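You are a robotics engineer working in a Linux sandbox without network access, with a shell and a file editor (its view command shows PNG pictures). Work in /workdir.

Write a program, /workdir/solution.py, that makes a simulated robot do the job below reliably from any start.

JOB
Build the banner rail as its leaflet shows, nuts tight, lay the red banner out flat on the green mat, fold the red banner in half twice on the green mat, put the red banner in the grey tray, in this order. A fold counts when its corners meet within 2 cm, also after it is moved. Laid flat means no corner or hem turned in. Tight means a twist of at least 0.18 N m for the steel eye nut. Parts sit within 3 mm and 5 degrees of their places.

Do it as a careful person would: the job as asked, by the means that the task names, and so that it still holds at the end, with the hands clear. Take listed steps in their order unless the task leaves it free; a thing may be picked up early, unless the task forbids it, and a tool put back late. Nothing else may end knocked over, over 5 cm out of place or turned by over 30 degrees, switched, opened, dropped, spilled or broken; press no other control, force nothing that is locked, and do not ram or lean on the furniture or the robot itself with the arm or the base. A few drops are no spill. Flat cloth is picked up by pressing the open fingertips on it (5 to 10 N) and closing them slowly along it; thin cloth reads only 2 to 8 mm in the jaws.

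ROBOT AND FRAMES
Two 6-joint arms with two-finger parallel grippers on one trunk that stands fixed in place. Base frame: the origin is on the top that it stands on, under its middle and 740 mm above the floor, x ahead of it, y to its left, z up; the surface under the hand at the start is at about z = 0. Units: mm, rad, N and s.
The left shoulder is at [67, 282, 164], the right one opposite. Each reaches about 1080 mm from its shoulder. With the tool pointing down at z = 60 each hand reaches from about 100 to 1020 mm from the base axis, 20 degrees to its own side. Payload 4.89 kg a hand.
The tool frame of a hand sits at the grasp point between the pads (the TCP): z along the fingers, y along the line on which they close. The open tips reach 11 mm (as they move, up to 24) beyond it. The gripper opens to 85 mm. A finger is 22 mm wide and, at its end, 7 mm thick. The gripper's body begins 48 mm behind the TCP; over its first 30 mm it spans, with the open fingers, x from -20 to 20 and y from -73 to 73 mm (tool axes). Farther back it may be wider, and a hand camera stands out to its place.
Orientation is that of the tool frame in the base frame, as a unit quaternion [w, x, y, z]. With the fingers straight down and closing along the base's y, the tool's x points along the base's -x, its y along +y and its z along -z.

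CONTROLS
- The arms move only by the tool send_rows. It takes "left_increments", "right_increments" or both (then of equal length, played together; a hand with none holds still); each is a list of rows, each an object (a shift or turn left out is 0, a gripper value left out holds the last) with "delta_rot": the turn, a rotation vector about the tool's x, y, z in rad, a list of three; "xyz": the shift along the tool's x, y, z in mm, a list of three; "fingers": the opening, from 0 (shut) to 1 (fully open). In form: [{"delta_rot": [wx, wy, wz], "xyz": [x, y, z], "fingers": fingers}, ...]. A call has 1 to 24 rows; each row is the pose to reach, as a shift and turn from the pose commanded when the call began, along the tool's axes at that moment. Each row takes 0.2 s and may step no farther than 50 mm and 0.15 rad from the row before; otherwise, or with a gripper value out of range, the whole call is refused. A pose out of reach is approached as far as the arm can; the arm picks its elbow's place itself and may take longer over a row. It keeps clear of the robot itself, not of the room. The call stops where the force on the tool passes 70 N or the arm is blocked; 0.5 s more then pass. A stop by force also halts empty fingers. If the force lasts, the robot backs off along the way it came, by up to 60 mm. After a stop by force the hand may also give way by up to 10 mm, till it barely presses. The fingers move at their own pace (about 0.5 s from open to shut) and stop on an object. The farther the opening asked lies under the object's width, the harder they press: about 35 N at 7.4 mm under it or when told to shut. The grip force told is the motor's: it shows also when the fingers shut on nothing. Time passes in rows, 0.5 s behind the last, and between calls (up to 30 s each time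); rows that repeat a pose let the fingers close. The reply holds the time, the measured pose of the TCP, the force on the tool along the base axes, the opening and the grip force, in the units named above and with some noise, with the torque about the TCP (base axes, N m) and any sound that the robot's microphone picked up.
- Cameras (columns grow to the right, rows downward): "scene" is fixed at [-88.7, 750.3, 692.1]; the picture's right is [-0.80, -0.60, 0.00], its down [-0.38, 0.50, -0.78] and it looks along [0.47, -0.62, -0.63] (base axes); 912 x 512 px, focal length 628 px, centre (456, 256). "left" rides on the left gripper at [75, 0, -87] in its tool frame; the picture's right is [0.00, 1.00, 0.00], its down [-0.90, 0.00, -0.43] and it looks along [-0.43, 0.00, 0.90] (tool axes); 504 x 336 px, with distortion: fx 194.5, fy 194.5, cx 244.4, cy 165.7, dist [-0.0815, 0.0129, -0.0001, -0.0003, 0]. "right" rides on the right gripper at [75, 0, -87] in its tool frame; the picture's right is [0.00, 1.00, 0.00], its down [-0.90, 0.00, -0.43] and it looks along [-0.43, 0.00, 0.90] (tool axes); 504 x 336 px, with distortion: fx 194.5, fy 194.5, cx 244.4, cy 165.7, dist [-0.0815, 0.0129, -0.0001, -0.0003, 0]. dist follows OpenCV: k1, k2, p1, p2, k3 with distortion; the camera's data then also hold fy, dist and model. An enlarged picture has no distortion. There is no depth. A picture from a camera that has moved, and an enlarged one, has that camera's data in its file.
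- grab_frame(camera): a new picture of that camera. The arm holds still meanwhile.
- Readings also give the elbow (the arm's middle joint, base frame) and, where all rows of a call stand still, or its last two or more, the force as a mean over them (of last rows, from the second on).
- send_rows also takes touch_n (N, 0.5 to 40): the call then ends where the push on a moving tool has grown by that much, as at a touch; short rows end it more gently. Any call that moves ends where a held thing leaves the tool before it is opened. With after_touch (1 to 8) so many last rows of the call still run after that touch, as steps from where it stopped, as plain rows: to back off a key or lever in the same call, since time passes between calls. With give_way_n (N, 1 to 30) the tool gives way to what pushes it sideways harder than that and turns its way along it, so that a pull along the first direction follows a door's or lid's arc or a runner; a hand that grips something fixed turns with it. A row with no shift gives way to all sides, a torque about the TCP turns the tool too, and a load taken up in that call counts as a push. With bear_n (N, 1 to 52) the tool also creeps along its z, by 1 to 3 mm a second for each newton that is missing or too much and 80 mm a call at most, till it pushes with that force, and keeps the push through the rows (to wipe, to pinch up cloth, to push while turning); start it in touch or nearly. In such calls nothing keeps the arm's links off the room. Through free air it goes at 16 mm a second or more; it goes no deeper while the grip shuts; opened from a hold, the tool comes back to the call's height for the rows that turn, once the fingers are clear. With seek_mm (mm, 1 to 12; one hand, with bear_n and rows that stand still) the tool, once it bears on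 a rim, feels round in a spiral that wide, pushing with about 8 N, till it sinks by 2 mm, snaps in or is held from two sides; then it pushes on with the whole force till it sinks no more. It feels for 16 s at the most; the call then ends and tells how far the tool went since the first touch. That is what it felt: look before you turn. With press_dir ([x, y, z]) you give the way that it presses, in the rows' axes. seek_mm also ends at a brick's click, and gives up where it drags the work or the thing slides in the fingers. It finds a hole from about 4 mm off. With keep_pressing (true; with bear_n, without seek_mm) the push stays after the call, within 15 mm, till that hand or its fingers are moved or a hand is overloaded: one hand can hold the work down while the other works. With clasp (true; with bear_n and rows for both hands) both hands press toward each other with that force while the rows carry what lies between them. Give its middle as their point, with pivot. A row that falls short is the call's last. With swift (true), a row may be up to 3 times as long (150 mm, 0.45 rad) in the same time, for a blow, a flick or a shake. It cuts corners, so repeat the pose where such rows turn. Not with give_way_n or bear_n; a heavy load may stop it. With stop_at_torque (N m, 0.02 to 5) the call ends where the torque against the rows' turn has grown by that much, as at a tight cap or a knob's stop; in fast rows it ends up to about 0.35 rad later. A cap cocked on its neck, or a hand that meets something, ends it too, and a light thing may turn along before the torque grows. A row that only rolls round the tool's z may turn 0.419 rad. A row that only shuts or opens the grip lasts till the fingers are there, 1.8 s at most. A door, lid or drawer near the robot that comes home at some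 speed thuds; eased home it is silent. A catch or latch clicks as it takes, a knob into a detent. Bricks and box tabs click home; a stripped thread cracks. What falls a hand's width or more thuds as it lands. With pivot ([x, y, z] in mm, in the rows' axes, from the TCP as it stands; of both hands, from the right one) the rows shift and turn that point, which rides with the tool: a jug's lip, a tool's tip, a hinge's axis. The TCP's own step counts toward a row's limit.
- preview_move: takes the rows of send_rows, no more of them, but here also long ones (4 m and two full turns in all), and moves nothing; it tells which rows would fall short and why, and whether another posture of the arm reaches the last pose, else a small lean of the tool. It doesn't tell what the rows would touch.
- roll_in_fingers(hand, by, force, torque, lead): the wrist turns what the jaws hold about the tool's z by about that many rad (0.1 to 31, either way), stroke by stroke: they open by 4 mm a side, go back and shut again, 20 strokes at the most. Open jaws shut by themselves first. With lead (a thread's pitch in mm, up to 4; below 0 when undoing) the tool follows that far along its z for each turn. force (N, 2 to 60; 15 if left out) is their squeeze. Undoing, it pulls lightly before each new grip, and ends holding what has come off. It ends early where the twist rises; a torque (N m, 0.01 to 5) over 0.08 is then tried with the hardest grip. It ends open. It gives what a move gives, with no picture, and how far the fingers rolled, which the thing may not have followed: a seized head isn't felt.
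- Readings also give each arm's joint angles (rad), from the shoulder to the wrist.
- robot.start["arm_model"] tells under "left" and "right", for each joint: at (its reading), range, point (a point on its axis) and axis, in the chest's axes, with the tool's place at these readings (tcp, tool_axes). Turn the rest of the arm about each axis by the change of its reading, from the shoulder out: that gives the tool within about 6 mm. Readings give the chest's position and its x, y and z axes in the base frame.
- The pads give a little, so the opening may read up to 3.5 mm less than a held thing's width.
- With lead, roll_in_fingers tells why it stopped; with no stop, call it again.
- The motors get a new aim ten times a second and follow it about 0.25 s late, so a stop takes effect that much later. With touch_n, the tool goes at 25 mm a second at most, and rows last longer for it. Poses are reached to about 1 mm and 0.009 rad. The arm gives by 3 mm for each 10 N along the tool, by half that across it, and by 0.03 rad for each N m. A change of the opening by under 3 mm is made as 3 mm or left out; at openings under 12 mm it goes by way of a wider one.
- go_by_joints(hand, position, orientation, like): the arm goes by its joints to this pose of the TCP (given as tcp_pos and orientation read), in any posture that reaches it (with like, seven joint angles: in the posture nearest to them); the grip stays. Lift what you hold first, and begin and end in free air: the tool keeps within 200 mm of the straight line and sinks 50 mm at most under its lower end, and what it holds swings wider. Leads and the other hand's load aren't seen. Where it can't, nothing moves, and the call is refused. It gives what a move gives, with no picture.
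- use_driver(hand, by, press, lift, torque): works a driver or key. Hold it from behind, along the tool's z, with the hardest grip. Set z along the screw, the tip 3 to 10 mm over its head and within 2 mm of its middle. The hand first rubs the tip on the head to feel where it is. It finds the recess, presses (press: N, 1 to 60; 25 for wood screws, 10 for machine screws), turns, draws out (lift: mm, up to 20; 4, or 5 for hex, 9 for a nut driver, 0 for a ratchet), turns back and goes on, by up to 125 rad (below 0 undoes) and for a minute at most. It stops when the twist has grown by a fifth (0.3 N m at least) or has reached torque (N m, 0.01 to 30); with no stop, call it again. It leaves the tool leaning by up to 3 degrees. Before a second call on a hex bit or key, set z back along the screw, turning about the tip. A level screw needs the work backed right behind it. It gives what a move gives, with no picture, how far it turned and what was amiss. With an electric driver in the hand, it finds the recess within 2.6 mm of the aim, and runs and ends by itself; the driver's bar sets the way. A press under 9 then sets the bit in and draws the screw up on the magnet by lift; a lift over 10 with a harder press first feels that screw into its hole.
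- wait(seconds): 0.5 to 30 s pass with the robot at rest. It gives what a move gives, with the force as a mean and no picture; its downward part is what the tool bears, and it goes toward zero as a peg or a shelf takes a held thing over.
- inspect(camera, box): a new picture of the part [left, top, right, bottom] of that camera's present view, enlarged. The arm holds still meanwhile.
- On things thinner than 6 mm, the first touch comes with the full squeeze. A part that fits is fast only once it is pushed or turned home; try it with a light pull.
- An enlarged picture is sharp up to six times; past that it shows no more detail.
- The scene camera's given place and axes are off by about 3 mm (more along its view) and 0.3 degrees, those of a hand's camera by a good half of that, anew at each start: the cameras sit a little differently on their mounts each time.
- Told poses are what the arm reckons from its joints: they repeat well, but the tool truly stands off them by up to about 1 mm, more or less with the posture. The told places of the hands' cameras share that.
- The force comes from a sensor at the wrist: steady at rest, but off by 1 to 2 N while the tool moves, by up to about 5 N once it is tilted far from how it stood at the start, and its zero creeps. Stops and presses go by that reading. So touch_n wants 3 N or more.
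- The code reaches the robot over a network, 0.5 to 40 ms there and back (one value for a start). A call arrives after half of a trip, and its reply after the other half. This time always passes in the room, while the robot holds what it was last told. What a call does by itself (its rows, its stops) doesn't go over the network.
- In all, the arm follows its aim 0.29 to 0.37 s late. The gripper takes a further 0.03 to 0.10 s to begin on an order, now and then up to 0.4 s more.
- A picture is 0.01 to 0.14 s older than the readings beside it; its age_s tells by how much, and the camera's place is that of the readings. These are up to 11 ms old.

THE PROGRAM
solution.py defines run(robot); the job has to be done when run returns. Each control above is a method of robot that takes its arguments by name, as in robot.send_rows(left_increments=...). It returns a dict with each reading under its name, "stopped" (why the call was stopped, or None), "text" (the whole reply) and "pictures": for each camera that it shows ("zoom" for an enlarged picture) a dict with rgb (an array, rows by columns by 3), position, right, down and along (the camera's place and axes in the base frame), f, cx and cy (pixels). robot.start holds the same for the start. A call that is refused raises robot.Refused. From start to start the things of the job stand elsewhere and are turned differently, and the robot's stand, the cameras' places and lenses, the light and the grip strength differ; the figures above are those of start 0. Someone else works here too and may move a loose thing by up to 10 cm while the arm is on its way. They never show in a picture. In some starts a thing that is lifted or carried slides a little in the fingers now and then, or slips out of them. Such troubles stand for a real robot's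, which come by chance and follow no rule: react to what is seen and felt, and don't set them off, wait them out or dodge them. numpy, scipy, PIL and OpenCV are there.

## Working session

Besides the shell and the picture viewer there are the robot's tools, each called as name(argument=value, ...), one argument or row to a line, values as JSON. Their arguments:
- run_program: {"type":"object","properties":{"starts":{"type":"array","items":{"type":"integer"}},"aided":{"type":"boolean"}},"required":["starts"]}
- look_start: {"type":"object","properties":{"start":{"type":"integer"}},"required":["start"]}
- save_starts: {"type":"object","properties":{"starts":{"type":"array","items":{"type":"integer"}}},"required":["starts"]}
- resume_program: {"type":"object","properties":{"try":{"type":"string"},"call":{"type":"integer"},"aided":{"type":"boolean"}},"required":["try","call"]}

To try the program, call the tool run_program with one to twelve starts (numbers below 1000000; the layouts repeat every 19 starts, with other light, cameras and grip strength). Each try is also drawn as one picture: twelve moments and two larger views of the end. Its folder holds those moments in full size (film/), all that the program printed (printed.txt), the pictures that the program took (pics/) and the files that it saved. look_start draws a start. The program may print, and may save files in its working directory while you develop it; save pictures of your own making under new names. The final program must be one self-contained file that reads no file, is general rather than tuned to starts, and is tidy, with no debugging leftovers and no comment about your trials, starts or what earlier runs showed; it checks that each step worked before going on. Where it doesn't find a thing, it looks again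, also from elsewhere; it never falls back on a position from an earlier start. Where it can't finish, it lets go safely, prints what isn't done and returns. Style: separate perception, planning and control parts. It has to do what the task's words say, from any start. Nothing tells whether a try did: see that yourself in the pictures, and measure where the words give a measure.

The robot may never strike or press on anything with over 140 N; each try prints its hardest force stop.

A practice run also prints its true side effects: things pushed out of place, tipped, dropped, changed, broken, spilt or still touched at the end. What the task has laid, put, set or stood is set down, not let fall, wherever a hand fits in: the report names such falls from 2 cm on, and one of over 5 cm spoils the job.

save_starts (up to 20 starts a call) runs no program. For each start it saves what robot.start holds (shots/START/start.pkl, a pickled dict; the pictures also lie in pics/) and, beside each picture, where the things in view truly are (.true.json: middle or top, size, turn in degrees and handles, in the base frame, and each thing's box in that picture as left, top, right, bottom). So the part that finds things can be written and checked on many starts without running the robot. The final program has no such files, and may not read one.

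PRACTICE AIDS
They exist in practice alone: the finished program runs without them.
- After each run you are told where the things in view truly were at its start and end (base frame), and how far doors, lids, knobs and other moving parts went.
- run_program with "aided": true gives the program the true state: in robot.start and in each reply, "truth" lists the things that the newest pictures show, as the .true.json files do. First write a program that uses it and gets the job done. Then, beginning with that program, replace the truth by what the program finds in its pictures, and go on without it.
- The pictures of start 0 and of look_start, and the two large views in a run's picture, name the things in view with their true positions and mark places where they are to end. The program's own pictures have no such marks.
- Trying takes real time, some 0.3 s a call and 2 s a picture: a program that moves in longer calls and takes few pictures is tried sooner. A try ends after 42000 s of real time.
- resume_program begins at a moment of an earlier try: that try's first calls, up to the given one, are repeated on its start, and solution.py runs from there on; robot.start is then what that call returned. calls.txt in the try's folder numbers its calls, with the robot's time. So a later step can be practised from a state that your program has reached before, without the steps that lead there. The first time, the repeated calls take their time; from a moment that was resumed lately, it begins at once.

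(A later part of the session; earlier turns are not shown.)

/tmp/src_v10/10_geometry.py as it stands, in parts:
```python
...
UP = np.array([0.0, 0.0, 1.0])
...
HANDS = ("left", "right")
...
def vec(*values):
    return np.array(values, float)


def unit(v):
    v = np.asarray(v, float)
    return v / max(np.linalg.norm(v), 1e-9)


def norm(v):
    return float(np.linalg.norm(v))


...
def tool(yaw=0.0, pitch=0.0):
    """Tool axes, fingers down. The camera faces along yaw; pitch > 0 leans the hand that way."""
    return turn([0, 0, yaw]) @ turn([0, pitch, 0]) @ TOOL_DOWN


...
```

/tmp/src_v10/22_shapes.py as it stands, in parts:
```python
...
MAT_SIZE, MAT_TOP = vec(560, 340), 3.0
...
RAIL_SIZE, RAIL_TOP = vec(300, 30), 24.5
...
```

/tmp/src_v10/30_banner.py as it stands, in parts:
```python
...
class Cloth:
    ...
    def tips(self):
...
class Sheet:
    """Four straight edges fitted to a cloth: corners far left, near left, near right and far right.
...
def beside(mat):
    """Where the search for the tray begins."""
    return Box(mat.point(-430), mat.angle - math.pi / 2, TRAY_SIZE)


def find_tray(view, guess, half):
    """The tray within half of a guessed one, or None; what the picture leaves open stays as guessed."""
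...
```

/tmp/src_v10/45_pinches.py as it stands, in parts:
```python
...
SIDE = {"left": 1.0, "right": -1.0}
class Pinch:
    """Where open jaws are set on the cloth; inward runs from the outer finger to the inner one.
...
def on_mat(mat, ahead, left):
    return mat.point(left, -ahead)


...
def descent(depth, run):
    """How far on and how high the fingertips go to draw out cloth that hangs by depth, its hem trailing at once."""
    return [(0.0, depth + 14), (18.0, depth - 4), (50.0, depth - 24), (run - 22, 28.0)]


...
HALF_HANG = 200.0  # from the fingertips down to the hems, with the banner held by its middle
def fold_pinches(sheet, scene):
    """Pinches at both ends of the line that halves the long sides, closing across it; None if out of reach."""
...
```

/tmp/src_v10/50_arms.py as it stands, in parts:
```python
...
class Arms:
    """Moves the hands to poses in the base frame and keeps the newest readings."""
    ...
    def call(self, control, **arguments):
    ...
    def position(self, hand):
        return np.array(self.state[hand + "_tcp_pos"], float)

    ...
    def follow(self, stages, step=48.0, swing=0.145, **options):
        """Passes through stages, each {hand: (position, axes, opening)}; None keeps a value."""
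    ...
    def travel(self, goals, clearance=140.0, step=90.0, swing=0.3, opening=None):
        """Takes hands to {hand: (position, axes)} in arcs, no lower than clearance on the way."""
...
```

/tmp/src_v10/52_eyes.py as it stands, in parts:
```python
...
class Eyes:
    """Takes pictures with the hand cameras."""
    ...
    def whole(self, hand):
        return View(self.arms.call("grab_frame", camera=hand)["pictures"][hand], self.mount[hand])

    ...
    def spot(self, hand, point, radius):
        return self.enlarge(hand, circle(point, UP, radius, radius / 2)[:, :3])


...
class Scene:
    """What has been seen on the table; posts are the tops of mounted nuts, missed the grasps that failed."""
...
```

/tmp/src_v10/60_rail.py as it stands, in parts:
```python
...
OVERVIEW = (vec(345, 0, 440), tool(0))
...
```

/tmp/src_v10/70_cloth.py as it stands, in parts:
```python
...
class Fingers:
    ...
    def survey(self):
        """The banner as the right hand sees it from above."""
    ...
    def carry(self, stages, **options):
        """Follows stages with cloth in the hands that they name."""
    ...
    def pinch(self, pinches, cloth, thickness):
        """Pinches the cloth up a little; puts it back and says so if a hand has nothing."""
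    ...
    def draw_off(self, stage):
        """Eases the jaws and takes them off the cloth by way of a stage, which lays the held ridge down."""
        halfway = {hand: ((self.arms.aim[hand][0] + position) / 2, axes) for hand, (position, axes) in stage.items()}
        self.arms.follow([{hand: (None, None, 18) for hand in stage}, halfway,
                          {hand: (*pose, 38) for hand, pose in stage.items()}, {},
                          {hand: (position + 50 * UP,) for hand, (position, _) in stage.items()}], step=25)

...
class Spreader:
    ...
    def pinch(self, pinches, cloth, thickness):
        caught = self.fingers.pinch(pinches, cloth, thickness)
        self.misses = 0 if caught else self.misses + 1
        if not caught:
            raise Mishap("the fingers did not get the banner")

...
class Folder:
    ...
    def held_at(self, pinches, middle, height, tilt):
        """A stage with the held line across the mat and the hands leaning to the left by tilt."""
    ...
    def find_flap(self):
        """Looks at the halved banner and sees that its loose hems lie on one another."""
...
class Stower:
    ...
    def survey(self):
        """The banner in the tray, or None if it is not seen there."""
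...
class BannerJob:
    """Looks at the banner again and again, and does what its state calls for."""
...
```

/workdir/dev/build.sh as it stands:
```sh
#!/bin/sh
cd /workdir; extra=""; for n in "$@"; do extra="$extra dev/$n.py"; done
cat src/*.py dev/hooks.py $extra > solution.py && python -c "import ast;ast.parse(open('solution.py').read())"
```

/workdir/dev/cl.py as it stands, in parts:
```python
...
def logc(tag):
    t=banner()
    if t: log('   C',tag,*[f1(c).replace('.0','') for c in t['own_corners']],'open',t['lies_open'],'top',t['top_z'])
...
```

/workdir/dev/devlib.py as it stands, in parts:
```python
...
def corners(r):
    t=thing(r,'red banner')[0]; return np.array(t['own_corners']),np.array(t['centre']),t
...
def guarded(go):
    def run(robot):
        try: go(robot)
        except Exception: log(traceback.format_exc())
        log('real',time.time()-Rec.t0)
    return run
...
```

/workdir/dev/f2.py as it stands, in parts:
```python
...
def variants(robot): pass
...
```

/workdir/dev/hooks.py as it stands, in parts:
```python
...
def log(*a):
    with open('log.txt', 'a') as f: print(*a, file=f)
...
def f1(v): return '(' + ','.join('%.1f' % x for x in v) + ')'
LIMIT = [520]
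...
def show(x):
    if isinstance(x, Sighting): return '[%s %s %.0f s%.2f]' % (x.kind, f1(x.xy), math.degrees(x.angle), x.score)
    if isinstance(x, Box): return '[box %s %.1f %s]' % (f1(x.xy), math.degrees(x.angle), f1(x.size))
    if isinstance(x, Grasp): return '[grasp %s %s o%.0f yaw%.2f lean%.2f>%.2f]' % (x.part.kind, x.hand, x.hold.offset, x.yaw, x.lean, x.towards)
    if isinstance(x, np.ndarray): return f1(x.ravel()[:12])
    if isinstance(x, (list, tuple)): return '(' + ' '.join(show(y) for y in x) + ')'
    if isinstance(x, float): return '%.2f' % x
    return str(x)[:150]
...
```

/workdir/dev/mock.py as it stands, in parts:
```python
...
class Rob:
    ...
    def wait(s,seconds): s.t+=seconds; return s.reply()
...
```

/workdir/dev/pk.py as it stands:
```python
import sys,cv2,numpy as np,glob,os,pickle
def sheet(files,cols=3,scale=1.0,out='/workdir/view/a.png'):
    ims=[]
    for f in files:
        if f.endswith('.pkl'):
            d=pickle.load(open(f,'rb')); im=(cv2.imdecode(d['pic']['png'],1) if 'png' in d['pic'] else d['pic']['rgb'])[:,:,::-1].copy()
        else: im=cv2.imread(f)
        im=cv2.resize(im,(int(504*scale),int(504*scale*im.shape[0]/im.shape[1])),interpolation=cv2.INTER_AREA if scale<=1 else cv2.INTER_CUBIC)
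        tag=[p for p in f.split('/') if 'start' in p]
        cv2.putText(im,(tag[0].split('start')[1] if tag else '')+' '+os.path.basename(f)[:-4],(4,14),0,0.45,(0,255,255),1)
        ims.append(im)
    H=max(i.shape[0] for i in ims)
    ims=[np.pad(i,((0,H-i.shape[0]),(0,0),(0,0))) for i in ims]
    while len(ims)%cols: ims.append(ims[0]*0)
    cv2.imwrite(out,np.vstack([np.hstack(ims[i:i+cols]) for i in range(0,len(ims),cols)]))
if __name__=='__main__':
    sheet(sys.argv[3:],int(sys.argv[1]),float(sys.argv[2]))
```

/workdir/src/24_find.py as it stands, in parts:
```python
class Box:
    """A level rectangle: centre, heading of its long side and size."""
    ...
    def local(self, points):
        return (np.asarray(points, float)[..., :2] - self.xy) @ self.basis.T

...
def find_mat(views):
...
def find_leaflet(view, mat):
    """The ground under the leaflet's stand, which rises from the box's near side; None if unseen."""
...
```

```bash
cd /workdir; cat > dev/u1.py <<'E'
def zoomat(eyes,hand,p,r,tag):
    v=eyes.spot(hand,np.array(p,float),r); cv2.imwrite('x_%03d_%s.png'%(CALLN[0],tag),v.rgb[...,::-1])
def setup(robot):
    arms=Arms(robot); eyes=Eyes(arms); scene=Scene(); variants(robot)
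    arms.travel({'left':(vec(400,400,330),tool(0)),'right':OVERVIEW},330)
    view=eyes.whole('right'); scene.mat=mat=find_mat([view]); scene.leaflet=arms.leaflet=find_leaflet(view,mat)
    scene.tray=find_tray(view,beside(mat),vec(260,200)); log('mat',show(mat),'tray',show(scene.tray))
    scene.rail=Box(on_mat(mat,0,335),0,RAIL_SIZE)
    return arms,eyes,scene,BannerJob(arms,eyes,scene)
def go(robot):
    arms,eyes,scene,job=setup(robot); mat=scene.mat; fingers=job.fingers; self=job.folder
    sheet=Sheet(fingers.survey(),mat); pinches=fold_pinches(sheet,scene); log('   = FLAT'); VERB[0]=1
    fingers.pinch(pinches,sheet.cloth,6)
    slant, left = (1 if sheet.front else -1), np.clip(mat.local(vec(mat.xy[0], 20))[0], 30, 220)
    start, end = on_mat(mat, -30 * slant, left - 275), on_mat(mat, 20 * slant, left)
    fingers.carry([{pinch.hand: (self.arms.aim[pinch.hand][0] + 100 * UP,) for pinch in pinches},
                   self.held_at(pinches, start, HALF_HANG + 24, 0.3)], step=30)
    def look(tag):
        c=corners()
        for hand in HANDS:
            near=c[np.argsort(np.linalg.norm(c[:,:2]-arms.position(hand)[:2],axis=1))[:2]] if False else c[np.argsort(c[:,0])][(slice(0,2) if hand=='right' else slice(2,4))]
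            zoomat(eyes,hand,near.mean(0),70,tag+hand)
    look('hang')
    stages = [self.held_at(pinches, start + unit(end - start) * ahead, height, tilt)
              for (ahead, height), tilt in zip(descent(HALF_HANG, norm(end - start)), (0.35, 0.35, 0.35, 0.6))]
    for k in range(3):
        fingers.carry(stages[k:k+1],step=30); look('d%d'%k)
    fingers.carry(stages[3:]+[self.held_at(pinches, end, 12, 0.6)], step=30)
    fingers.draw_off({"right": self.held_at(pinches, end + 35 * mat.basis[0], 28, 0.6)["right"]})
    self.find_flap()
LIMIT[0]=5000
run=guarded(go)
E
dev/build.sh f2 u1
```

```text
(no output)
```

resume_program(
  try="runs/065_start1004",
  call=313,
  aided=true,
)

```text
start 1004: the program ran to its end; ended at 547 s after 27 calls; force stops 0; side effects: banner is still touched; picture: runs/066_start1004/film.png
truly, at the start (base frame, mm): black clamp strip middle [372.0, 307.0, 5.0], turned 0.0 degrees; white nylon spacer middle [173.0, 244.0, 5.0], turned -60.0 degrees; white nylon spacer middle [538.0, 456.0, 5.0], turned -4.0 degrees; steel eye nut middle [387.0, 450.0, 8.0], turned 37.0 degrees; steel eye nut middle [263.0, 356.0, 8.0], turned 108.0 degrees; red banner middle [349.0, -110.0, 24.0], its own corners [[230.0, -148.0, 4.0], [325.0, -173.0, 4.0], [469.0, -217.0, 4.0], [399.0, -54.0, 20.0]], 23% lying open; green mat top [372.0, -100.0, 3.0], turned -90.0 degrees; grey tray top [461.0, -539.0, 4.0], turned -93.0 degrees; banner rail leaflet middle [644.0, 200.0, 133.0], turned -90.0 degrees; banner rail middle [372.0, 235.0, 29.0], turned 0.0 degrees
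truly, at the end (base frame, mm): black clamp strip middle [372.0, 235.0, 28.0], turned 0.0 degrees; white nylon spacer middle [257.0, 235.0, 38.0], turned -125.0 degrees; white nylon spacer middle [486.0, 235.0, 38.0], turned -48.0 degrees; steel eye nut middle [487.0, 235.0, 63.0], turned 1.0 degrees; steel eye nut middle [257.0, 235.0, 63.0], turned 4.0 degrees; red banner middle [388.0, -77.0, 5.0], its own corners [[527.0, -181.0, 4.0], [249.0, -178.0, 6.0], [246.0, -181.0, 8.0], [523.0, -181.0, 9.0]], 51% lying open; green mat top [372.0, -100.0, 3.0], turned -90.0 degrees; grey tray top [461.0, -539.0, 4.0], turned -93.0 degrees; banner rail leaflet middle [644.0, 200.0, 133.0], turned -90.0 degrees; banner rail middle [372.0, 235.0, 29.0], turned 0.0 degrees
```

```bash
cd /workdir; grep -E "C |sheet|Trace|Error" runs/066_start1004/log.txt | cut -c1-150; python dev/pk.py 4 0.85 runs/066_start1004/x_*.png; grep -c . runs/065_start1004/calls.txt; sed -n 225,313p runs/065_start1004/calls.txt | awk '{printf "%s:%s:%s ",$1,$2,substr($4,1,4)}'
```

```text
   C survey (523,162,4) (248,158,4) (246,-273,4) (522,-272,8) open 1.0 top 11.0
   = sheet sides (437.7,276.9,436.3,279.2) gaps (4.5,1.2,2.1,1.8) dents (2.7,2.7,6.8,3.0) skew 8 (528.4,164.8) (251.5,162.5) (245.8,-273.7) (525.0,-27
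   C v (523,162,4) (248,158,4) (246,-273,4) (522,-272,8) open 1.0 top 11.0
   C v (523,162,4) (248,158,4) (246,-273,4) (522,-272,8) open 1.0 top 11.0
   C v (525,143,4) (249,137,4) (247,-254,4) (523,-251,8) open 0.92 top 22.0
   C v (524,143,4) (249,137,4) (247,-251,4) (523,-248,8) open 0.91 top 47.0
   C pinched True (524,143,4) (249,137,4) (247,-251,4) (523,-248,8) open 0.91 top 47.0
   C v (478,-234,23) (207,-246,28) (198,-251,28) (473,-262,27) open 0.09 top 241.0
   C v (478,-237,13) (208,-255,18) (199,-257,18) (474,-259,19) open 0.09 top 231.0
   C v (483,-257,4) (208,-258,12) (201,-262,4) (475,-264,4) open 0.12 top 212.0
   C v (486,-260,4) (209,-252,4) (204,-264,4) (480,-273,6) open 0.18 top 192.0
   C v (527,-181,4) (249,-178,6) (246,-181,8) (523,-181,9) open 0.51 top 26.0
   C laid (527,-181,4) (249,-178,6) (246,-181,8) (523,-181,9) open 0.51 top 26.0
   C v (527,-181,4) (249,-178,6) (246,-181,8) (523,-181,9) open 0.51 top 25.0
   C v (527,-181,4) (249,-178,6) (246,-181,8) (523,-181,9) open 0.51 top 25.0
   = sheet sides (226.3,276.0,217.2,283.3) gaps (8.1,1.0,1.6,2.3) dents (3.0,5.8,1.8,2.6) skew 13 (527.4,44.5) (251.6,34.0) (244.1,-183.1) (527.4,-181
352
225:389.6:send 226:390.9:send 227:391.9:send 228:395.2:send 229:395.2:insp 230:397.1:send 231:397.1:insp 232:398.3:send 233:401.6:send 234:402.8:send 235:406.7:send 236:410.4:send 237:412.2:send 238:412.2:insp 239:413.8:send 240:413.8:insp 241:415.1:send 242:417.7:send 243:419.0:send 244:422.0:send 245:423.3:send 246:424.6:send 247:425.8:send 248:429.3:send 249:431.7:send 250:433.0:send 251:434.6:send 252:434.6:insp 253:436.3:send 254:436.3:insp 255:437.8:send 256:440.4:send 257:441.7:send 258:444.9:send 259:446.2:send 260:447.4:send 261:450.7:send 262:453.1:send 263:455.3:send 264:456.9:send 265:457.0:insp 266:459.7:send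 267:459.7:insp 268:461.8:send 269:463.4:send 270:465.1:send 271:467.3:send 272:469.6:send 273:471.2:send 274:472.9:send 275:474.6:send 276:474.6:insp 277:476.7:send 278:476.7:insp 279:478.0:send 280:480.1:send 281:481.1:send 282:483.2:send 283:483.2:insp 284:485.3:send 285:485.3:insp 286:486.6:send 287:489.6:send 288:490.7:send 289:492.1:send 290:493.4:send 291:496.6:send 292:497.7:send 293:499.9:send 294:499.9:insp 295:502.0:send 296:502.0:insp 297:503.3:send 298:505.7:send 299:506.9:send 300:509.0:send 301:509.0:insp 302:512.0:send 303:512.0:insp 304:513.3:send 305:515.3:send 306:516.4:send 307:518.5:send 308:518.5:insp 309:520.7:send 310:520.7:insp 311:520.7:insp 312:520.7:insp 313:520.7:insp 
```

View /workdir/view/a.png

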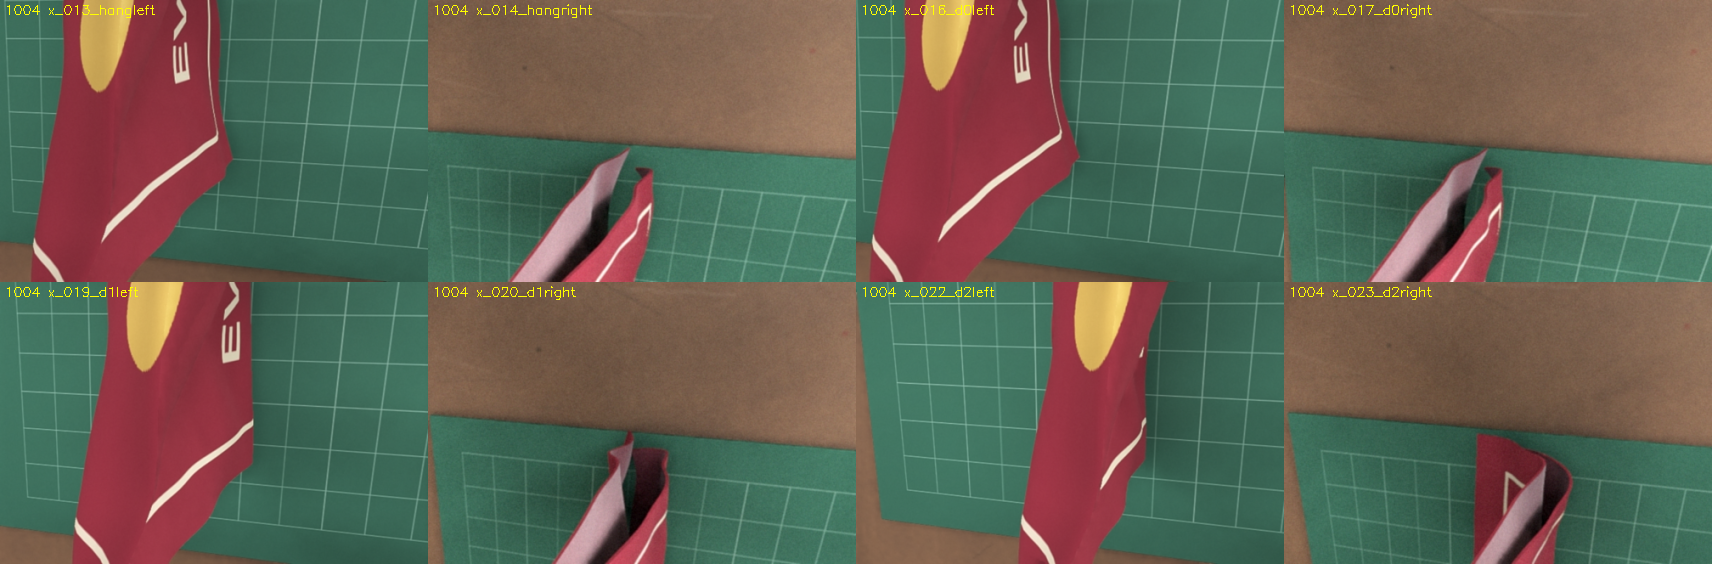

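```bash
cd /workdir; python - <<'E'
s=open('dev/u1.py').read()
head=s[:s.index('def go(robot)')]
open('dev/ulib.py','w').write(head+'''
def hang(job,sheet,pinches):
    self=job.folder; mat=job.scene.mat
    slant, left = (1 if sheet.front else -1), np.clip(mat.local(vec(mat.xy[0], 20))[0], 30, 220)
    return on_mat(mat, -30 * slant, left - 275), on_mat(mat, 20 * slant, left)
LIMIT[0]=5000
''')
open('dev/u2.py','w').write('''
def go(robot):
    arms,eyes,scene,job=setup(robot); mat=scene.mat; fingers=job.fingers; self=job.folder
    sheet=Sheet(fingers.survey(),mat); pinches=fold_pinches(sheet,scene); log('   = FLAT')
    fingers.pinch(pinches,sheet.cloth,6)
    start,end=hang(job,sheet,pinches)
    fingers.carry([{pinch.hand: (self.arms.aim[pinch.hand][0] + 100 * UP,) for pinch in pinches}],step=30)
    for k in range(4):
        fingers.carry([self.held_at(pinches, start, HALF_HANG + 24, 0.3)], step=30); logc('hang')
        stages = [self.held_at(pinches, start + unit(end - start) * ahead, height, tilt)
                  for (ahead, height), tilt in zip(descent(HALF_HANG, norm(end - start)), (0.35, 0.35, 0.35, 0.6))]
        fingers.carry(stages+[self.held_at(pinches, end, 12, 0.6)], step=30); logc('laid')
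        c=corners()
        if max(norm(c[0]-c[3]),norm(c[1]-c[2]))>15: break
        fingers.carry([self.held_at(pinches, (start+end)/2, 170, 0.3)], step=30)
run=guarded(go)
''')
E
dev/build.sh f2 ulib u2
```

```text
(no output)
```

resume_program(
  try="runs/065_start1004",
  call=313,
  aided=true,
)

```text
start 1004: the program ran to its end; ended at 569 s after 24 calls; force stops 0; side effects: banner is still touched; picture: runs/067_start1004/film.png
truly, at the start (base frame, mm): black clamp strip middle [372.0, 307.0, 5.0], turned 0.0 degrees; white nylon spacer middle [173.0, 244.0, 5.0], turned -60.0 degrees; white nylon spacer middle [538.0, 456.0, 5.0], turned -4.0 degrees; steel eye nut middle [387.0, 450.0, 8.0], turned 37.0 degrees; steel eye nut middle [263.0, 356.0, 8.0], turned 108.0 degrees; red banner middle [349.0, -110.0, 24.0], its own corners [[230.0, -148.0, 4.0], [325.0, -173.0, 4.0], [469.0, -217.0, 4.0], [399.0, -54.0, 20.0]], 23% lying open; green mat top [372.0, -100.0, 3.0], turned -90.0 degrees; grey tray top [461.0, -539.0, 4.0], turned -93.0 degrees; banner rail leaflet middle [644.0, 200.0, 133.0], turned -90.0 degrees; banner rail middle [372.0, 235.0, 29.0], turned 0.0 degrees
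truly, at the end (base frame, mm): black clamp strip middle [372.0, 235.0, 28.0], turned 0.0 degrees; white nylon spacer middle [257.0, 235.0, 38.0], turned -125.0 degrees; white nylon spacer middle [486.0, 235.0, 38.0], turned -48.0 degrees; steel eye nut middle [487.0, 235.0, 63.0], turned 1.0 degrees; steel eye nut middle [257.0, 235.0, 63.0], turned 4.0 degrees; red banner middle [368.0, -133.0, 77.0], its own corners [[510.0, -165.0, 4.0], [238.0, -199.0, 4.0], [235.0, -204.0, 5.0], [508.0, -165.0, 8.0]], 20% lying open; green mat top [372.0, -100.0, 3.0], turned -90.0 degrees; grey tray top [461.0, -539.0, 4.0], turned -93.0 degrees; banner rail leaflet middle [644.0, 200.0, 133.0], turned -90.0 degrees; banner rail middle [372.0, 235.0, 29.0], turned 0.0 degrees
```

```bash
cd /workdir; grep -E "C |Trace|Error" runs/067_start1004/log.txt | cut -c1-150
```

```text
   C survey (523,162,4) (248,158,4) (246,-273,4) (522,-272,8) open 1.0 top 11.0
   C pinched True (525,142,4) (249,137,4) (247,-251,4) (522,-248,8) open 0.91 top 48.0
   C hang (479,-260,21) (208,-277,30) (196,-277,28) (472,-267,25) open 0.09 top 240.0
   C laid (526,-182,4) (249,-176,5) (247,-181,7) (524,-182,9) open 0.51 top 26.0
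   C hang (480,-257,21) (209,-269,29) (198,-272,27) (473,-271,26) open 0.09 top 240.0
   C laid (528,-181,4) (250,-177,6) (247,-180,8) (525,-181,9) open 0.51 top 27.0
   C hang (480,-268,22) (210,-284,29) (198,-284,27) (474,-276,27) open 0.12 top 240.0
   C laid (528,-181,4) (251,-177,6) (248,-180,8) (526,-181,9) open 0.5 top 27.0
   C hang (480,-270,22) (210,-286,29) (198,-286,27) (474,-277,27) open 0.12 top 239.0
   C laid (528,-181,4) (250,-177,6) (248,-181,8) (526,-181,9) open 0.5 top 27.0
```

```bash
cd /workdir; cat > solution.py <<'E'
def run(robot):
    robot.wait(seconds=0.5)
E
sed -n 313,352p runs/065_start1004/calls.txt | awk '{printf "%s:%s:%s ",$1,$2,substr($4,1,4)}'
```

```text
313:520.7:insp 314:523.0:send 315:523.0:insp 316:524.3:send 317:532.3:send 318:533.6:send 319:536.6:send 320:540.1:send 321:542.1:send 322:544.0:send 323:544.0:insp 324:546.6:send 325:549.3:send 326:553.4:send 327:556.1:send 328:556.1:insp 329:559.2:send 330:561.2:send 331:563.1:send 332:566.3:send 333:567.9:send 334:567.9:insp 335:570.2:send 336:570.2:grab 337:572.6:send 338:572.6:insp 339:574.7:send 340:576.5:send 341:579.4:send 342:583.9:send 343:590.9:send 344:592.4:send 345:594.4:send 346:598.1:send 347:602.1:send 348:602.1:grab 349:607.0:send 350:609.5:send 351:611.6:send 352:611.6:insp 
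```

resume_program(
  try="runs/065_start1004",
  call=323,
)

```text
start 1004: the program ran to its end; ended at 545 s after 1 calls; force stops 0; side effects: banner is still touched; picture: runs/068_start1004/film.png
truly, at the start (base frame, mm): black clamp strip middle [372.0, 307.0, 5.0], turned 0.0 degrees; white nylon spacer middle [173.0, 244.0, 5.0], turned -60.0 degrees; white nylon spacer middle [538.0, 456.0, 5.0], turned -4.0 degrees; steel eye nut middle [387.0, 450.0, 8.0], turned 37.0 degrees; steel eye nut middle [263.0, 356.0, 8.0], turned 108.0 degrees; red banner middle [349.0, -110.0, 24.0], its own corners [[230.0, -148.0, 4.0], [325.0, -173.0, 4.0], [469.0, -217.0, 4.0], [399.0, -54.0, 20.0]], 23% lying open; green mat top [372.0, -100.0, 3.0], turned -90.0 degrees; grey tray top [461.0, -539.0, 4.0], turned -93.0 degrees; banner rail leaflet middle [644.0, 200.0, 133.0], turned -90.0 degrees; banner rail middle [372.0, 235.0, 29.0], turned 0.0 degrees
truly, at the end (base frame, mm): black clamp strip middle [372.0, 235.0, 28.0], turned 0.0 degrees; white nylon spacer middle [257.0, 235.0, 38.0], turned -125.0 degrees; white nylon spacer middle [486.0, 235.0, 38.0], turned -48.0 degrees; steel eye nut middle [487.0, 235.0, 63.0], turned 1.0 degrees; steel eye nut middle [257.0, 235.0, 63.0], turned 4.0 degrees; red banner middle [390.0, -76.0, 5.0], its own corners [[527.0, -181.0, 4.0], [267.0, -158.0, 6.0], [250.0, -181.0, 4.0], [526.0, -180.0, 9.0]], 51% lying open; green mat top [372.0, -100.0, 3.0], turned -90.0 degrees; grey tray top [461.0, -539.0, 4.0], turned -93.0 degrees; banner rail leaflet middle [644.0, 200.0, 133.0], turned -90.0 degrees; banner rail middle [372.0, 235.0, 29.0], turned 0.0 degrees
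```

```bash
cd /workdir; cat >> dev/ulib.py <<'E'
def hung(robot,mxy=(372,-100)):
    arms=Arms(robot); scene=Scene(); scene.mat=mat=Box(mxy,math.pi/2,MAT_SIZE)
    job=BannerJob(arms,None,scene); tips={h:job.fingers.tips(h) for h in HANDS}
    mid=(tips['left']+tips['right'])[:2]/2; gap=norm(tips['left']-tips['right'])
    pinches=[Pinch(h,mid+vec(SIDE[h]*gap/2,0),vec(0,1),0,tool(0,0.1*SIDE[h]),50,0) for h in HANDS]
    return arms,scene,job,pinches,mid
def lay1(job,pinches,start,end,course=None,step=30):
    self=job.folder
    stages = [self.held_at(pinches, start + unit(end - start) * ahead, height, tilt)
              for (ahead, height), tilt in zip(course or descent(HALF_HANG, norm(end - start)), (0.35, 0.35, 0.35, 0.6))]
    job.fingers.carry(stages+[self.held_at(pinches, end, 12, 0.6)], step=step); logc('laid')
    c=corners(); return max(norm(c[0]-c[3]),norm(c[1]-c[2]))>17
def watch(arms,n):
    for k in range(n):
        arms.call('wait',seconds=0.5); arms.call('grab_frame',camera='right'); logc('t%.2f'%arms.state['time_s'])
E
cat > dev/u2.py <<'E'
def go(robot):
    arms,scene,job,pinches,start=hung(robot); eyes=Eyes(arms); logc('hang')
    c=corners(); zoomat(eyes,'right',(c[1]+c[2])/2,60,'hang')
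    watch(arms,8)
    c=corners(); zoomat(eyes,'right',(c[1]+c[2])/2,60,'hang')
    lay1(job,pinches,start,start+(50,275))
run=guarded(go)
E
dev/build.sh f2 ulib u2
```

```text
(no output)
```

resume_program(
  try="runs/065_start1004",
  call=319,
  aided=true,
)

```text
start 1004: the program ran to its end; ended at 548 s after 21 calls; force stops 0; side effects: banner is still touched; picture: runs/069_start1004/film.png
truly, at the start (base frame, mm): black clamp strip middle [372.0, 307.0, 5.0], turned 0.0 degrees; white nylon spacer middle [173.0, 244.0, 5.0], turned -60.0 degrees; white nylon spacer middle [538.0, 456.0, 5.0], turned -4.0 degrees; steel eye nut middle [387.0, 450.0, 8.0], turned 37.0 degrees; steel eye nut middle [263.0, 356.0, 8.0], turned 108.0 degrees; red banner middle [349.0, -110.0, 24.0], its own corners [[230.0, -148.0, 4.0], [325.0, -173.0, 4.0], [469.0, -217.0, 4.0], [399.0, -54.0, 20.0]], 23% lying open; green mat top [372.0, -100.0, 3.0], turned -90.0 degrees; grey tray top [461.0, -539.0, 4.0], turned -93.0 degrees; banner rail leaflet middle [644.0, 200.0, 133.0], turned -90.0 degrees; banner rail middle [372.0, 235.0, 29.0], turned 0.0 degrees
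truly, at the end (base frame, mm): black clamp strip middle [372.0, 235.0, 28.0], turned 0.0 degrees; white nylon spacer middle [257.0, 235.0, 38.0], turned -125.0 degrees; white nylon spacer middle [486.0, 235.0, 38.0], turned -48.0 degrees; steel eye nut middle [487.0, 235.0, 63.0], turned 1.0 degrees; steel eye nut middle [257.0, 235.0, 63.0], turned 4.0 degrees; red banner middle [392.0, -77.0, 6.0], its own corners [[530.0, -181.0, 4.0], [253.0, -178.0, 6.0], [251.0, -182.0, 8.0], [527.0, -181.0, 9.0]], 52% lying open; green mat top [372.0, -100.0, 3.0], turned -90.0 degrees; grey tray top [461.0, -539.0, 4.0], turned -93.0 degrees; banner rail leaflet middle [644.0, 200.0, 133.0], turned -90.0 degrees; banner rail middle [372.0, 235.0, 29.0], turned 0.0 degrees
```

```bash
cd /workdir; grep -E "C |Trace|Error" runs/069_start1004/log.txt | cut -c1-150;  python dev/pk.py 2 0.85 runs/069_start1004/x_*.png
```

```text
   C hang (479,-249,22) (210,-271,30) (198,-270,28) (473,-262,27) open 0.08 top 241.0
   C t537.70 (480,-242,23) (209,-256,28) (199,-255,28) (474,-257,27) open 0.08 top 240.0
   C t538.70 (480,-252,22) (210,-268,29) (198,-266,28) (474,-266,27) open 0.08 top 240.0
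   C t539.70 (480,-253,22) (210,-270,29) (199,-269,28) (474,-266,27) open 0.08 top 240.0
   C t540.80 (480,-253,22) (210,-269,29) (198,-267,28) (474,-266,27) open 0.08 top 240.0
   C t541.80 (480,-252,22) (210,-269,29) (198,-267,28) (474,-266,27) open 0.08 top 240.0
   C t542.80 (480,-253,22) (210,-269,29) (198,-267,28) (474,-266,27) open 0.08 top 240.0
   C t543.80 (480,-253,22) (210,-269,29) (198,-267,28) (474,-266,27) open 0.08 top 240.0
   C t544.80 (480,-253,22) (210,-269,29) (198,-267,28) (474,-266,27) open 0.08 top 240.0
   C laid (530,-181,4) (253,-178,6) (251,-182,8) (527,-181,9) open 0.52 top 25.0
```

View /workdir/view/a.png

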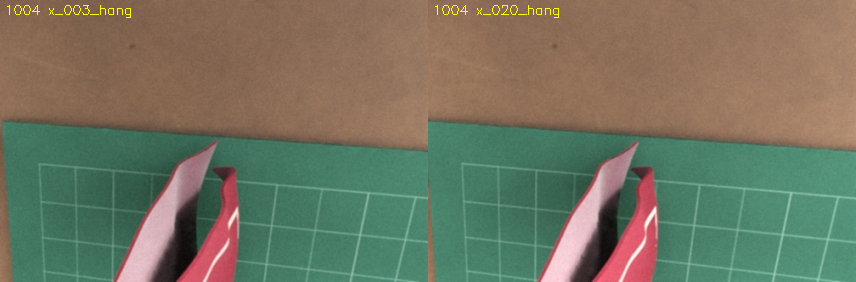

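```bash
cd /workdir; grep -E "^mat|carry<first_fold" runs/064_start340/log.txt | cut -c1-150; cat > dev/u2.py <<'E'
def go(robot):
    arms,scene,job,pinches,start=hung(robot,MXY); logc('hang'); end=start+(50*SL,275)
    for k,pause in enumerate(PAUSES):
        if pause: job.fingers.arms.follow([{'rows':pause,'left':(),'right':()}])
        log('   C pause',pause)
        if lay1(job,pinches,start,end): break
        job.fingers.carry([job.folder.held_at(pinches, (start+end)/2, 150, 0.3),job.folder.held_at(pinches, start, HALF_HANG + 24, 0.3)], step=30); logc('hang')
run=guarded(go)
E
echo "MXY=(372,-100); SL=1; PAUSES=(10,10,10,0,0,0)" > dev/u0.py; dev/build.sh f2 ulib u0 u2
```

```text
mat [box (369.5,-100.4) 89.8 (560.0,340.0)] tray [box (470.6,-519.1) 19.8 (322.0,222.0)]
92 136.1 carry<first_fold  l(468.9,-248.9,246.1) F(-0.3,-0.3,-1.7) T0.00 j0.74 w2.4 r(208.9,-246.9,246.9) F(0.7,1.0,0.0) T-0.05 j0.61 w2.4 
93 139.6 carry<first_fold  l(519.2,33.3,31.5) F(0.1,-1.7,-2.0) T-0.04 j0.19 w2.4 r(260.2,34.1,32.2) F(0.1,1.0,0.1) T-0.08 j1.15 w2.4 
```

resume_program(
  try="runs/064_start340",
  call=92,
  aided=true,
)

```text
start 340: the program ran to its end; ended at 142 s after 2 calls; force stops 0; side effects: banner is still touched; picture: runs/070_start340/film.png
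truly, at the start (base frame, mm): black clamp strip middle [303.0, 340.0, 5.0], turned 4.0 degrees; white nylon spacer middle [214.0, 421.0, 5.0], turned 60.0 degrees; white nylon spacer middle [422.0, 392.0, 5.0], turned 169.0 degrees; steel eye nut middle [490.0, 322.0, 8.0], turned 15.0 degrees; steel eye nut middle [407.0, 451.0, 8.0], turned 106.0 degrees; red banner middle [354.0, -109.0, 25.0], its own corners [[235.0, -165.0, 4.0], [343.0, -169.0, 5.0], [484.0, -204.0, 4.0], [401.0, -43.0, 16.0]], 25% lying open; green mat top [372.0, -100.0, 3.0], turned -90.0 degrees; grey tray top [475.0, -522.0, 4.0], turned -70.0 degrees; banner rail leaflet middle [644.0, 200.0, 133.0], turned -90.0 degrees; banner rail middle [372.0, 235.0, 29.0], turned 0.0 degrees
truly, at the end (base frame, mm): black clamp strip middle [303.0, 340.0, 5.0], turned 4.0 degrees; white nylon spacer middle [422.0, 392.0, 5.0], turned 169.0 degrees; steel eye nut middle [490.0, 322.0, 8.0], turned 15.0 degrees; steel eye nut middle [407.0, 451.0, 8.0], turned 106.0 degrees; red banner middle [386.0, -76.0, 6.0], its own corners [[521.0, -181.0, 4.0], [262.0, -158.0, 6.0], [246.0, -182.0, 8.0], [524.0, -180.0, 5.0]], 51% lying open; green mat top [372.0, -100.0, 3.0], turned -90.0 degrees; grey tray top [475.0, -522.0, 4.0], turned -70.0 degrees; banner rail leaflet middle [644.0, 200.0, 133.0], turned -90.0 degrees; banner rail middle [372.0, 235.0, 29.0], turned 0.0 degrees
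```

```bash
cd /workdir; grep -E "C |Trace|Error" runs/070_start340/log.txt | cut -c1-150
```

```text
   C pause 10
   C laid (521,-181,4) (262,-158,6) (246,-182,8) (524,-180,5) open 0.51 top 26.0
```

```bash
cd /workdir; cat > dev/u3.py <<'E'
def go(robot):
    arms,scene,job,pinches,start=hung(robot,MXY); eyes=Eyes(arms); end=start+(50*SL,275)
    arms.call('wait',seconds=1.5); arms.call('grab_frame',camera='right'); logc('hang')
    c=corners(); zoomat(eyes,'right',(c[1]+c[2])/2,50,'hang')
    for ahead,height in ((0,214),(6,208),(12,202),(18,196),(28,190),(39,183),(50,176)):
        job.fingers.carry([job.folder.held_at(pinches,start+unit(end-start)*ahead,height,0.35)],step=30); logc('h%d'%height)
        c=corners(); zoomat(eyes,'right',(c[1]+c[2])/2,50,'h%d'%height)
run=guarded(go)
E
dev/build.sh f2 ulib u0 u3
```

```text
(no output)
```

resume_program(
  try="runs/064_start340",
  call=92,
  aided=true,
)

```text
start 340: the program ran to its end; ended at 145 s after 19 calls; force stops 0; side effects: banner is still touched; picture: runs/071_start340/film.png
truly, at the start (base frame, mm): black clamp strip middle [303.0, 340.0, 5.0], turned 4.0 degrees; white nylon spacer middle [214.0, 421.0, 5.0], turned 60.0 degrees; white nylon spacer middle [422.0, 392.0, 5.0], turned 169.0 degrees; steel eye nut middle [490.0, 322.0, 8.0], turned 15.0 degrees; steel eye nut middle [407.0, 451.0, 8.0], turned 106.0 degrees; red banner middle [354.0, -109.0, 25.0], its own corners [[235.0, -165.0, 4.0], [343.0, -169.0, 5.0], [484.0, -204.0, 4.0], [401.0, -43.0, 16.0]], 25% lying open; green mat top [372.0, -100.0, 3.0], turned -90.0 degrees; grey tray top [475.0, -522.0, 4.0], turned -70.0 degrees; banner rail leaflet middle [644.0, 200.0, 133.0], turned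 -90.0 degrees; banner rail middle [372.0, 235.0, 29.0], turned 0.0 degrees
truly, at the end (base frame, mm): black clamp strip middle [303.0, 340.0, 5.0], turned 4.0 degrees; white nylon spacer middle [422.0, 392.0, 5.0], turned 169.0 degrees; steel eye nut middle [490.0, 322.0, 8.0], turned 15.0 degrees; steel eye nut middle [407.0, 451.0, 8.0], turned 106.0 degrees; red banner middle [346.0, -216.0, 83.0], its own corners [[482.0, -257.0, 4.0], [208.0, -233.0, 13.0], [204.0, -259.0, 9.0], [479.0, -261.0, 5.0]], 17% lying open; green mat top [372.0, -100.0, 3.0], turned -90.0 degrees; grey tray top [475.0, -522.0, 4.0], turned -70.0 degrees; grey tray middle [475.0, -522.0, 18.0], turned -70.0 degrees; banner rail leaflet middle [644.0, 200.0, 133.0], turned -90.0 degrees
```

```bash
cd /workdir; grep -E "C |Trace|Error" runs/071_start340/log.txt | cut -c1-150;  python dev/pk.py 4 0.85 runs/071_start340/x_*.png
```

```text
   C hang (475,-252,21) (210,-269,27) (197,-276,27) (472,-267,27) open 0.09 top 241.0
   C h214 (475,-253,11) (212,-272,18) (197,-280,17) (473,-266,18) open 0.09 top 231.0
   C h208 (476,-245,5) (213,-263,11) (198,-271,11) (474,-258,12) open 0.09 top 225.0
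   C h202 (476,-245,4) (212,-261,7) (200,-270,6) (474,-256,6) open 0.1 top 219.0
   C h196 (479,-252,4) (206,-241,14) (200,-266,9) (475,-257,4) open 0.11 top 213.0
   C h190 (480,-254,4) (206,-236,14) (201,-262,9) (477,-258,4) open 0.13 top 207.0
   C h183 (480,-256,4) (206,-234,13) (202,-260,8) (478,-260,4) open 0.15 top 200.0
   C h176 (482,-257,4) (208,-233,13) (204,-259,9) (479,-261,5) open 0.17 top 193.0
```

View /workdir/view/a.png

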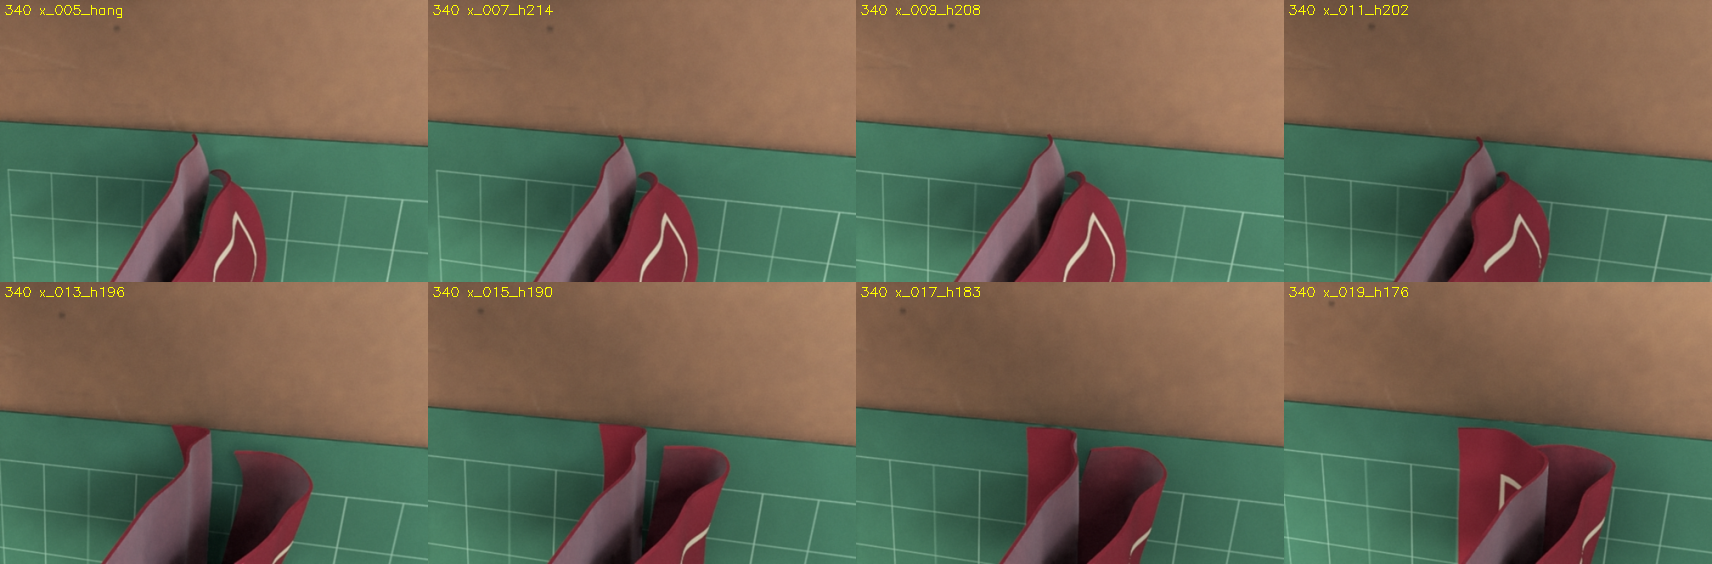

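```bash
cd /workdir; cat > dev/u3.py <<'E'
def stage(job,pinches,xy,height,tilt,dz=0):
    s=job.folder.held_at(pinches,xy,height,tilt)
    return {h:(p+UP*dz*SIDE[h],r) for h,(p,r) in s.items()}
def go(robot):
    arms,scene,job,pinches,start=hung(robot,MXY); u=unit(vec(50*SL,275))
    for name,back,course,tilt,dz,step in VARS:
        s=start-u*back
        job.fingers.carry([stage(job,pinches,s,226+abs(dz),tilt,dz),{'rows':5}],step=30)
        job.fingers.carry([stage(job,pinches,s+u*a,h,tilt,dz) for a,h in course],step=step)
        c=corners(); log('   R %-10s'%name,'2-1',f1(c[2]-c[1]),'3-0',f1(c[3]-c[0]),'z',c[:,2])
        job.fingers.carry([stage(job,pinches,s+u*(course[-1][0]*0.6),226+abs(dz),tilt,dz)],step=30)
run=guarded(go)
E
cat > dev/u0.py <<'E'
MXY=(372,-100); SL=1
STD=((0,214),(18,196),(50,176))
VARS=[('std',0,STD,0.35,0,30),
('shallow',60,((0,212),(50,200),(110,180)),0.35,0,30),
('shallow2',60,((0,210),(80,198),(130,180)),0.35,0,15),
('fast',60,((0,220),(48,204),(96,180)),0.35,0,50),
('steep',0,((0,214),(6,196),(30,176)),0.35,0,30),
('tilt0',0,STD,0.0,0,30),
('tilt-',0,STD,-0.3,0,30),
('tilt.8',0,STD,0.8,0,30),
('nearlow',0,((0,226),(30,196),(62,176)),0.35,14,30),
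('farlow',0,((0,226),(30,196),(72,166)),0.35,-12,30),
('std',0,STD,0.35,0,30)]
E
dev/build.sh f2 ulib u0 u3
```

```text
(no output)
```

resume_program(
  try="runs/064_start340",
  call=92,
  aided=true,
)

```text
start 340: the program ran to its end; ended at 170 s after 20 calls; force stops 0; side effects: banner is still touched; picture: runs/072_start340/film.png
truly, at the start (base frame, mm): black clamp strip middle [303.0, 340.0, 5.0], turned 4.0 degrees; white nylon spacer middle [214.0, 421.0, 5.0], turned 60.0 degrees; white nylon spacer middle [422.0, 392.0, 5.0], turned 169.0 degrees; steel eye nut middle [490.0, 322.0, 8.0], turned 15.0 degrees; steel eye nut middle [407.0, 451.0, 8.0], turned 106.0 degrees; red banner middle [354.0, -109.0, 25.0], its own corners [[235.0, -165.0, 4.0], [343.0, -169.0, 5.0], [484.0, -204.0, 4.0], [401.0, -43.0, 16.0]], 25% lying open; green mat top [372.0, -100.0, 3.0], turned -90.0 degrees; grey tray top [475.0, -522.0, 4.0], turned -70.0 degrees; banner rail leaflet middle [644.0, 200.0, 133.0], turned -90.0 degrees; banner rail middle [372.0, 235.0, 29.0], turned 0.0 degrees
truly, at the end (base frame, mm): black clamp strip middle [303.0, 340.0, 5.0], turned 4.0 degrees; white nylon spacer middle [214.0, 421.0, 5.0], turned 60.0 degrees; white nylon spacer middle [422.0, 392.0, 5.0], turned 169.0 degrees; steel eye nut middle [490.0, 322.0, 8.0], turned 15.0 degrees; steel eye nut middle [407.0, 451.0, 8.0], turned 106.0 degrees; red banner middle [339.0, -250.0, 122.0], its own corners [[482.0, -225.0, 25.0], [213.0, -258.0, 18.0], [199.0, -267.0, 17.0], [473.0, -242.0, 22.0]], 8% lying open; green mat top [372.0, -100.0, 3.0], turned -90.0 degrees; grey tray top [475.0, -522.0, 4.0], turned -70.0 degrees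; grey tray middle [475.0, -522.0, 18.0], turned -70.0 degrees
```

```bash
cd /workdir; grep -E " R |Trace|Error" runs/072_start340/log.txt | cut -c1-150
```

```text
   R std        2-1 (-5.0,-28.0,-5.0) 3-0 (-2.0,-8.0,0.0) z [ 4. 14.  9.  4.]
   R shallow    2-1 (-1.0,-7.0,5.0) 3-0 (-4.0,1.0,2.0) z [ 4.  8. 13.  6.]
   R shallow2   2-1 (-3.0,-7.0,3.0) 3-0 (-4.0,1.0,2.0) z [ 4.  9. 12.  6.]
   R fast       2-1 (-2.0,-7.0,4.0) 3-0 (-5.0,-1.0,1.0) z [ 4.  8. 12.  5.]
   R steep      2-1 (-5.0,-30.0,-4.0) 3-0 (-3.0,-8.0,0.0) z [ 4. 13.  9.  4.]
   R tilt0      2-1 (-4.0,-14.0,5.0) 3-0 (-6.0,-11.0,0.0) z [ 4.  6. 11.  4.]
Traceback (most recent call last):
```

```bash
cd /workdir; cat > dev/u0.py <<'E'
MXY=(372,-100); SL=1
E1=((288,28),(310,12))
VARS=[('a',35,((0,211),(40,199),(80,184)),0.35,0,30),
('b',35,((0,210),(30,199),(65,184)),0.35,0,30),
('c',35,((0,214),(45,196),(85,178)),0.35,0,30),
('d',35,((0,214),(30,196),(70,176)),0.35,0,30),
('e',35,((0,222),(60,198),(100,180)),0.35,0,30),
('afull',35,((0,211),(44,198),(90,181))+E1,0.35,0,30),
('afull',35,((0,211),(44,198),(90,181))+E1,0.35,0,30),
('efull',35,((0,222),(60,198),(100,180))+E1,0.35,0,30),
]
E
dev/build.sh f2 ulib u0 u3
```

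```text
(no output)
```

resume_program(
  try="runs/064_start340",
  call=92,
  aided=true,
)

```text
start 340: the program ran to its end; ended at 188 s after 24 calls; force stops 0; side effects: banner is still touched; picture: runs/073_start340/film.png
truly, at the start (base frame, mm): black clamp strip middle [303.0, 340.0, 5.0], turned 4.0 degrees; white nylon spacer middle [214.0, 421.0, 5.0], turned 60.0 degrees; white nylon spacer middle [422.0, 392.0, 5.0], turned 169.0 degrees; steel eye nut middle [490.0, 322.0, 8.0], turned 15.0 degrees; steel eye nut middle [407.0, 451.0, 8.0], turned 106.0 degrees; red banner middle [354.0, -109.0, 25.0], its own corners [[235.0, -165.0, 4.0], [343.0, -169.0, 5.0], [484.0, -204.0, 4.0], [401.0, -43.0, 16.0]], 25% lying open; green mat top [372.0, -100.0, 3.0], turned -90.0 degrees; grey tray top [475.0, -522.0, 4.0], turned -70.0 degrees; banner rail leaflet middle [644.0, 200.0, 133.0], turned -90.0 degrees; banner rail middle [372.0, 235.0, 29.0], turned 0.0 degrees
truly, at the end (base frame, mm): black clamp strip middle [303.0, 340.0, 5.0], turned 4.0 degrees; white nylon spacer middle [214.0, 421.0, 5.0], turned 60.0 degrees; white nylon spacer middle [422.0, 392.0, 5.0], turned 169.0 degrees; steel eye nut middle [490.0, 322.0, 8.0], turned 15.0 degrees; steel eye nut middle [407.0, 451.0, 8.0], turned 106.0 degrees; red banner middle [365.0, -114.0, 130.0], its own corners [[503.0, -103.0, 23.0], [239.0, -124.0, 27.0], [224.0, -129.0, 29.0], [500.0, -123.0, 30.0]], 10% lying open; green mat top [372.0, -100.0, 3.0], turned -90.0 degrees; grey tray top [475.0, -522.0, 4.0], turned -70.0 degrees; banner rail leaflet middle [644.0, 200.0, 133.0], turned -90.0 degrees; banner rail middle [372.0, 235.0, 29.0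], turned 0.0 degrees
```

```bash
cd /workdir; grep -E " R |Trace|Error|Mishap" runs/073_start340/log.txt | cut -c1-150
```

```text
   R a          2-1 (-1.0,-13.0,3.0) 3-0 (-3.0,0.0,2.0) z [ 4.  9. 12.  6.]
   R b          2-1 (-2.0,-10.0,2.0) 3-0 (-3.0,-2.0,0.0) z [ 4.  9. 11.  4.]
   R c          2-1 (-1.0,-13.0,4.0) 3-0 (-3.0,1.0,2.0) z [ 4.  8. 12.  6.]
   R d          2-1 (-1.0,-12.0,5.0) 3-0 (-4.0,-4.0,0.0) z [ 4.  7. 12.  4.]
   R e          2-1 (-2.0,-13.0,4.0) 3-0 (-4.0,-4.0,0.0) z [ 4.  7. 11.  4.]
   R afull      2-1 (-2.0,-5.0,4.0) 3-0 (-3.0,1.0,2.0) z [ 4.  8. 12.  6.]
   R afull      2-1 (-2.0,-4.0,3.0) 3-0 (-4.0,1.0,2.0) z [ 4.  9. 12.  6.]
   R efull      2-1 (-1.0,-5.0,3.0) 3-0 (-3.0,-1.0,1.0) z [ 4.  8. 11.  5.]
```

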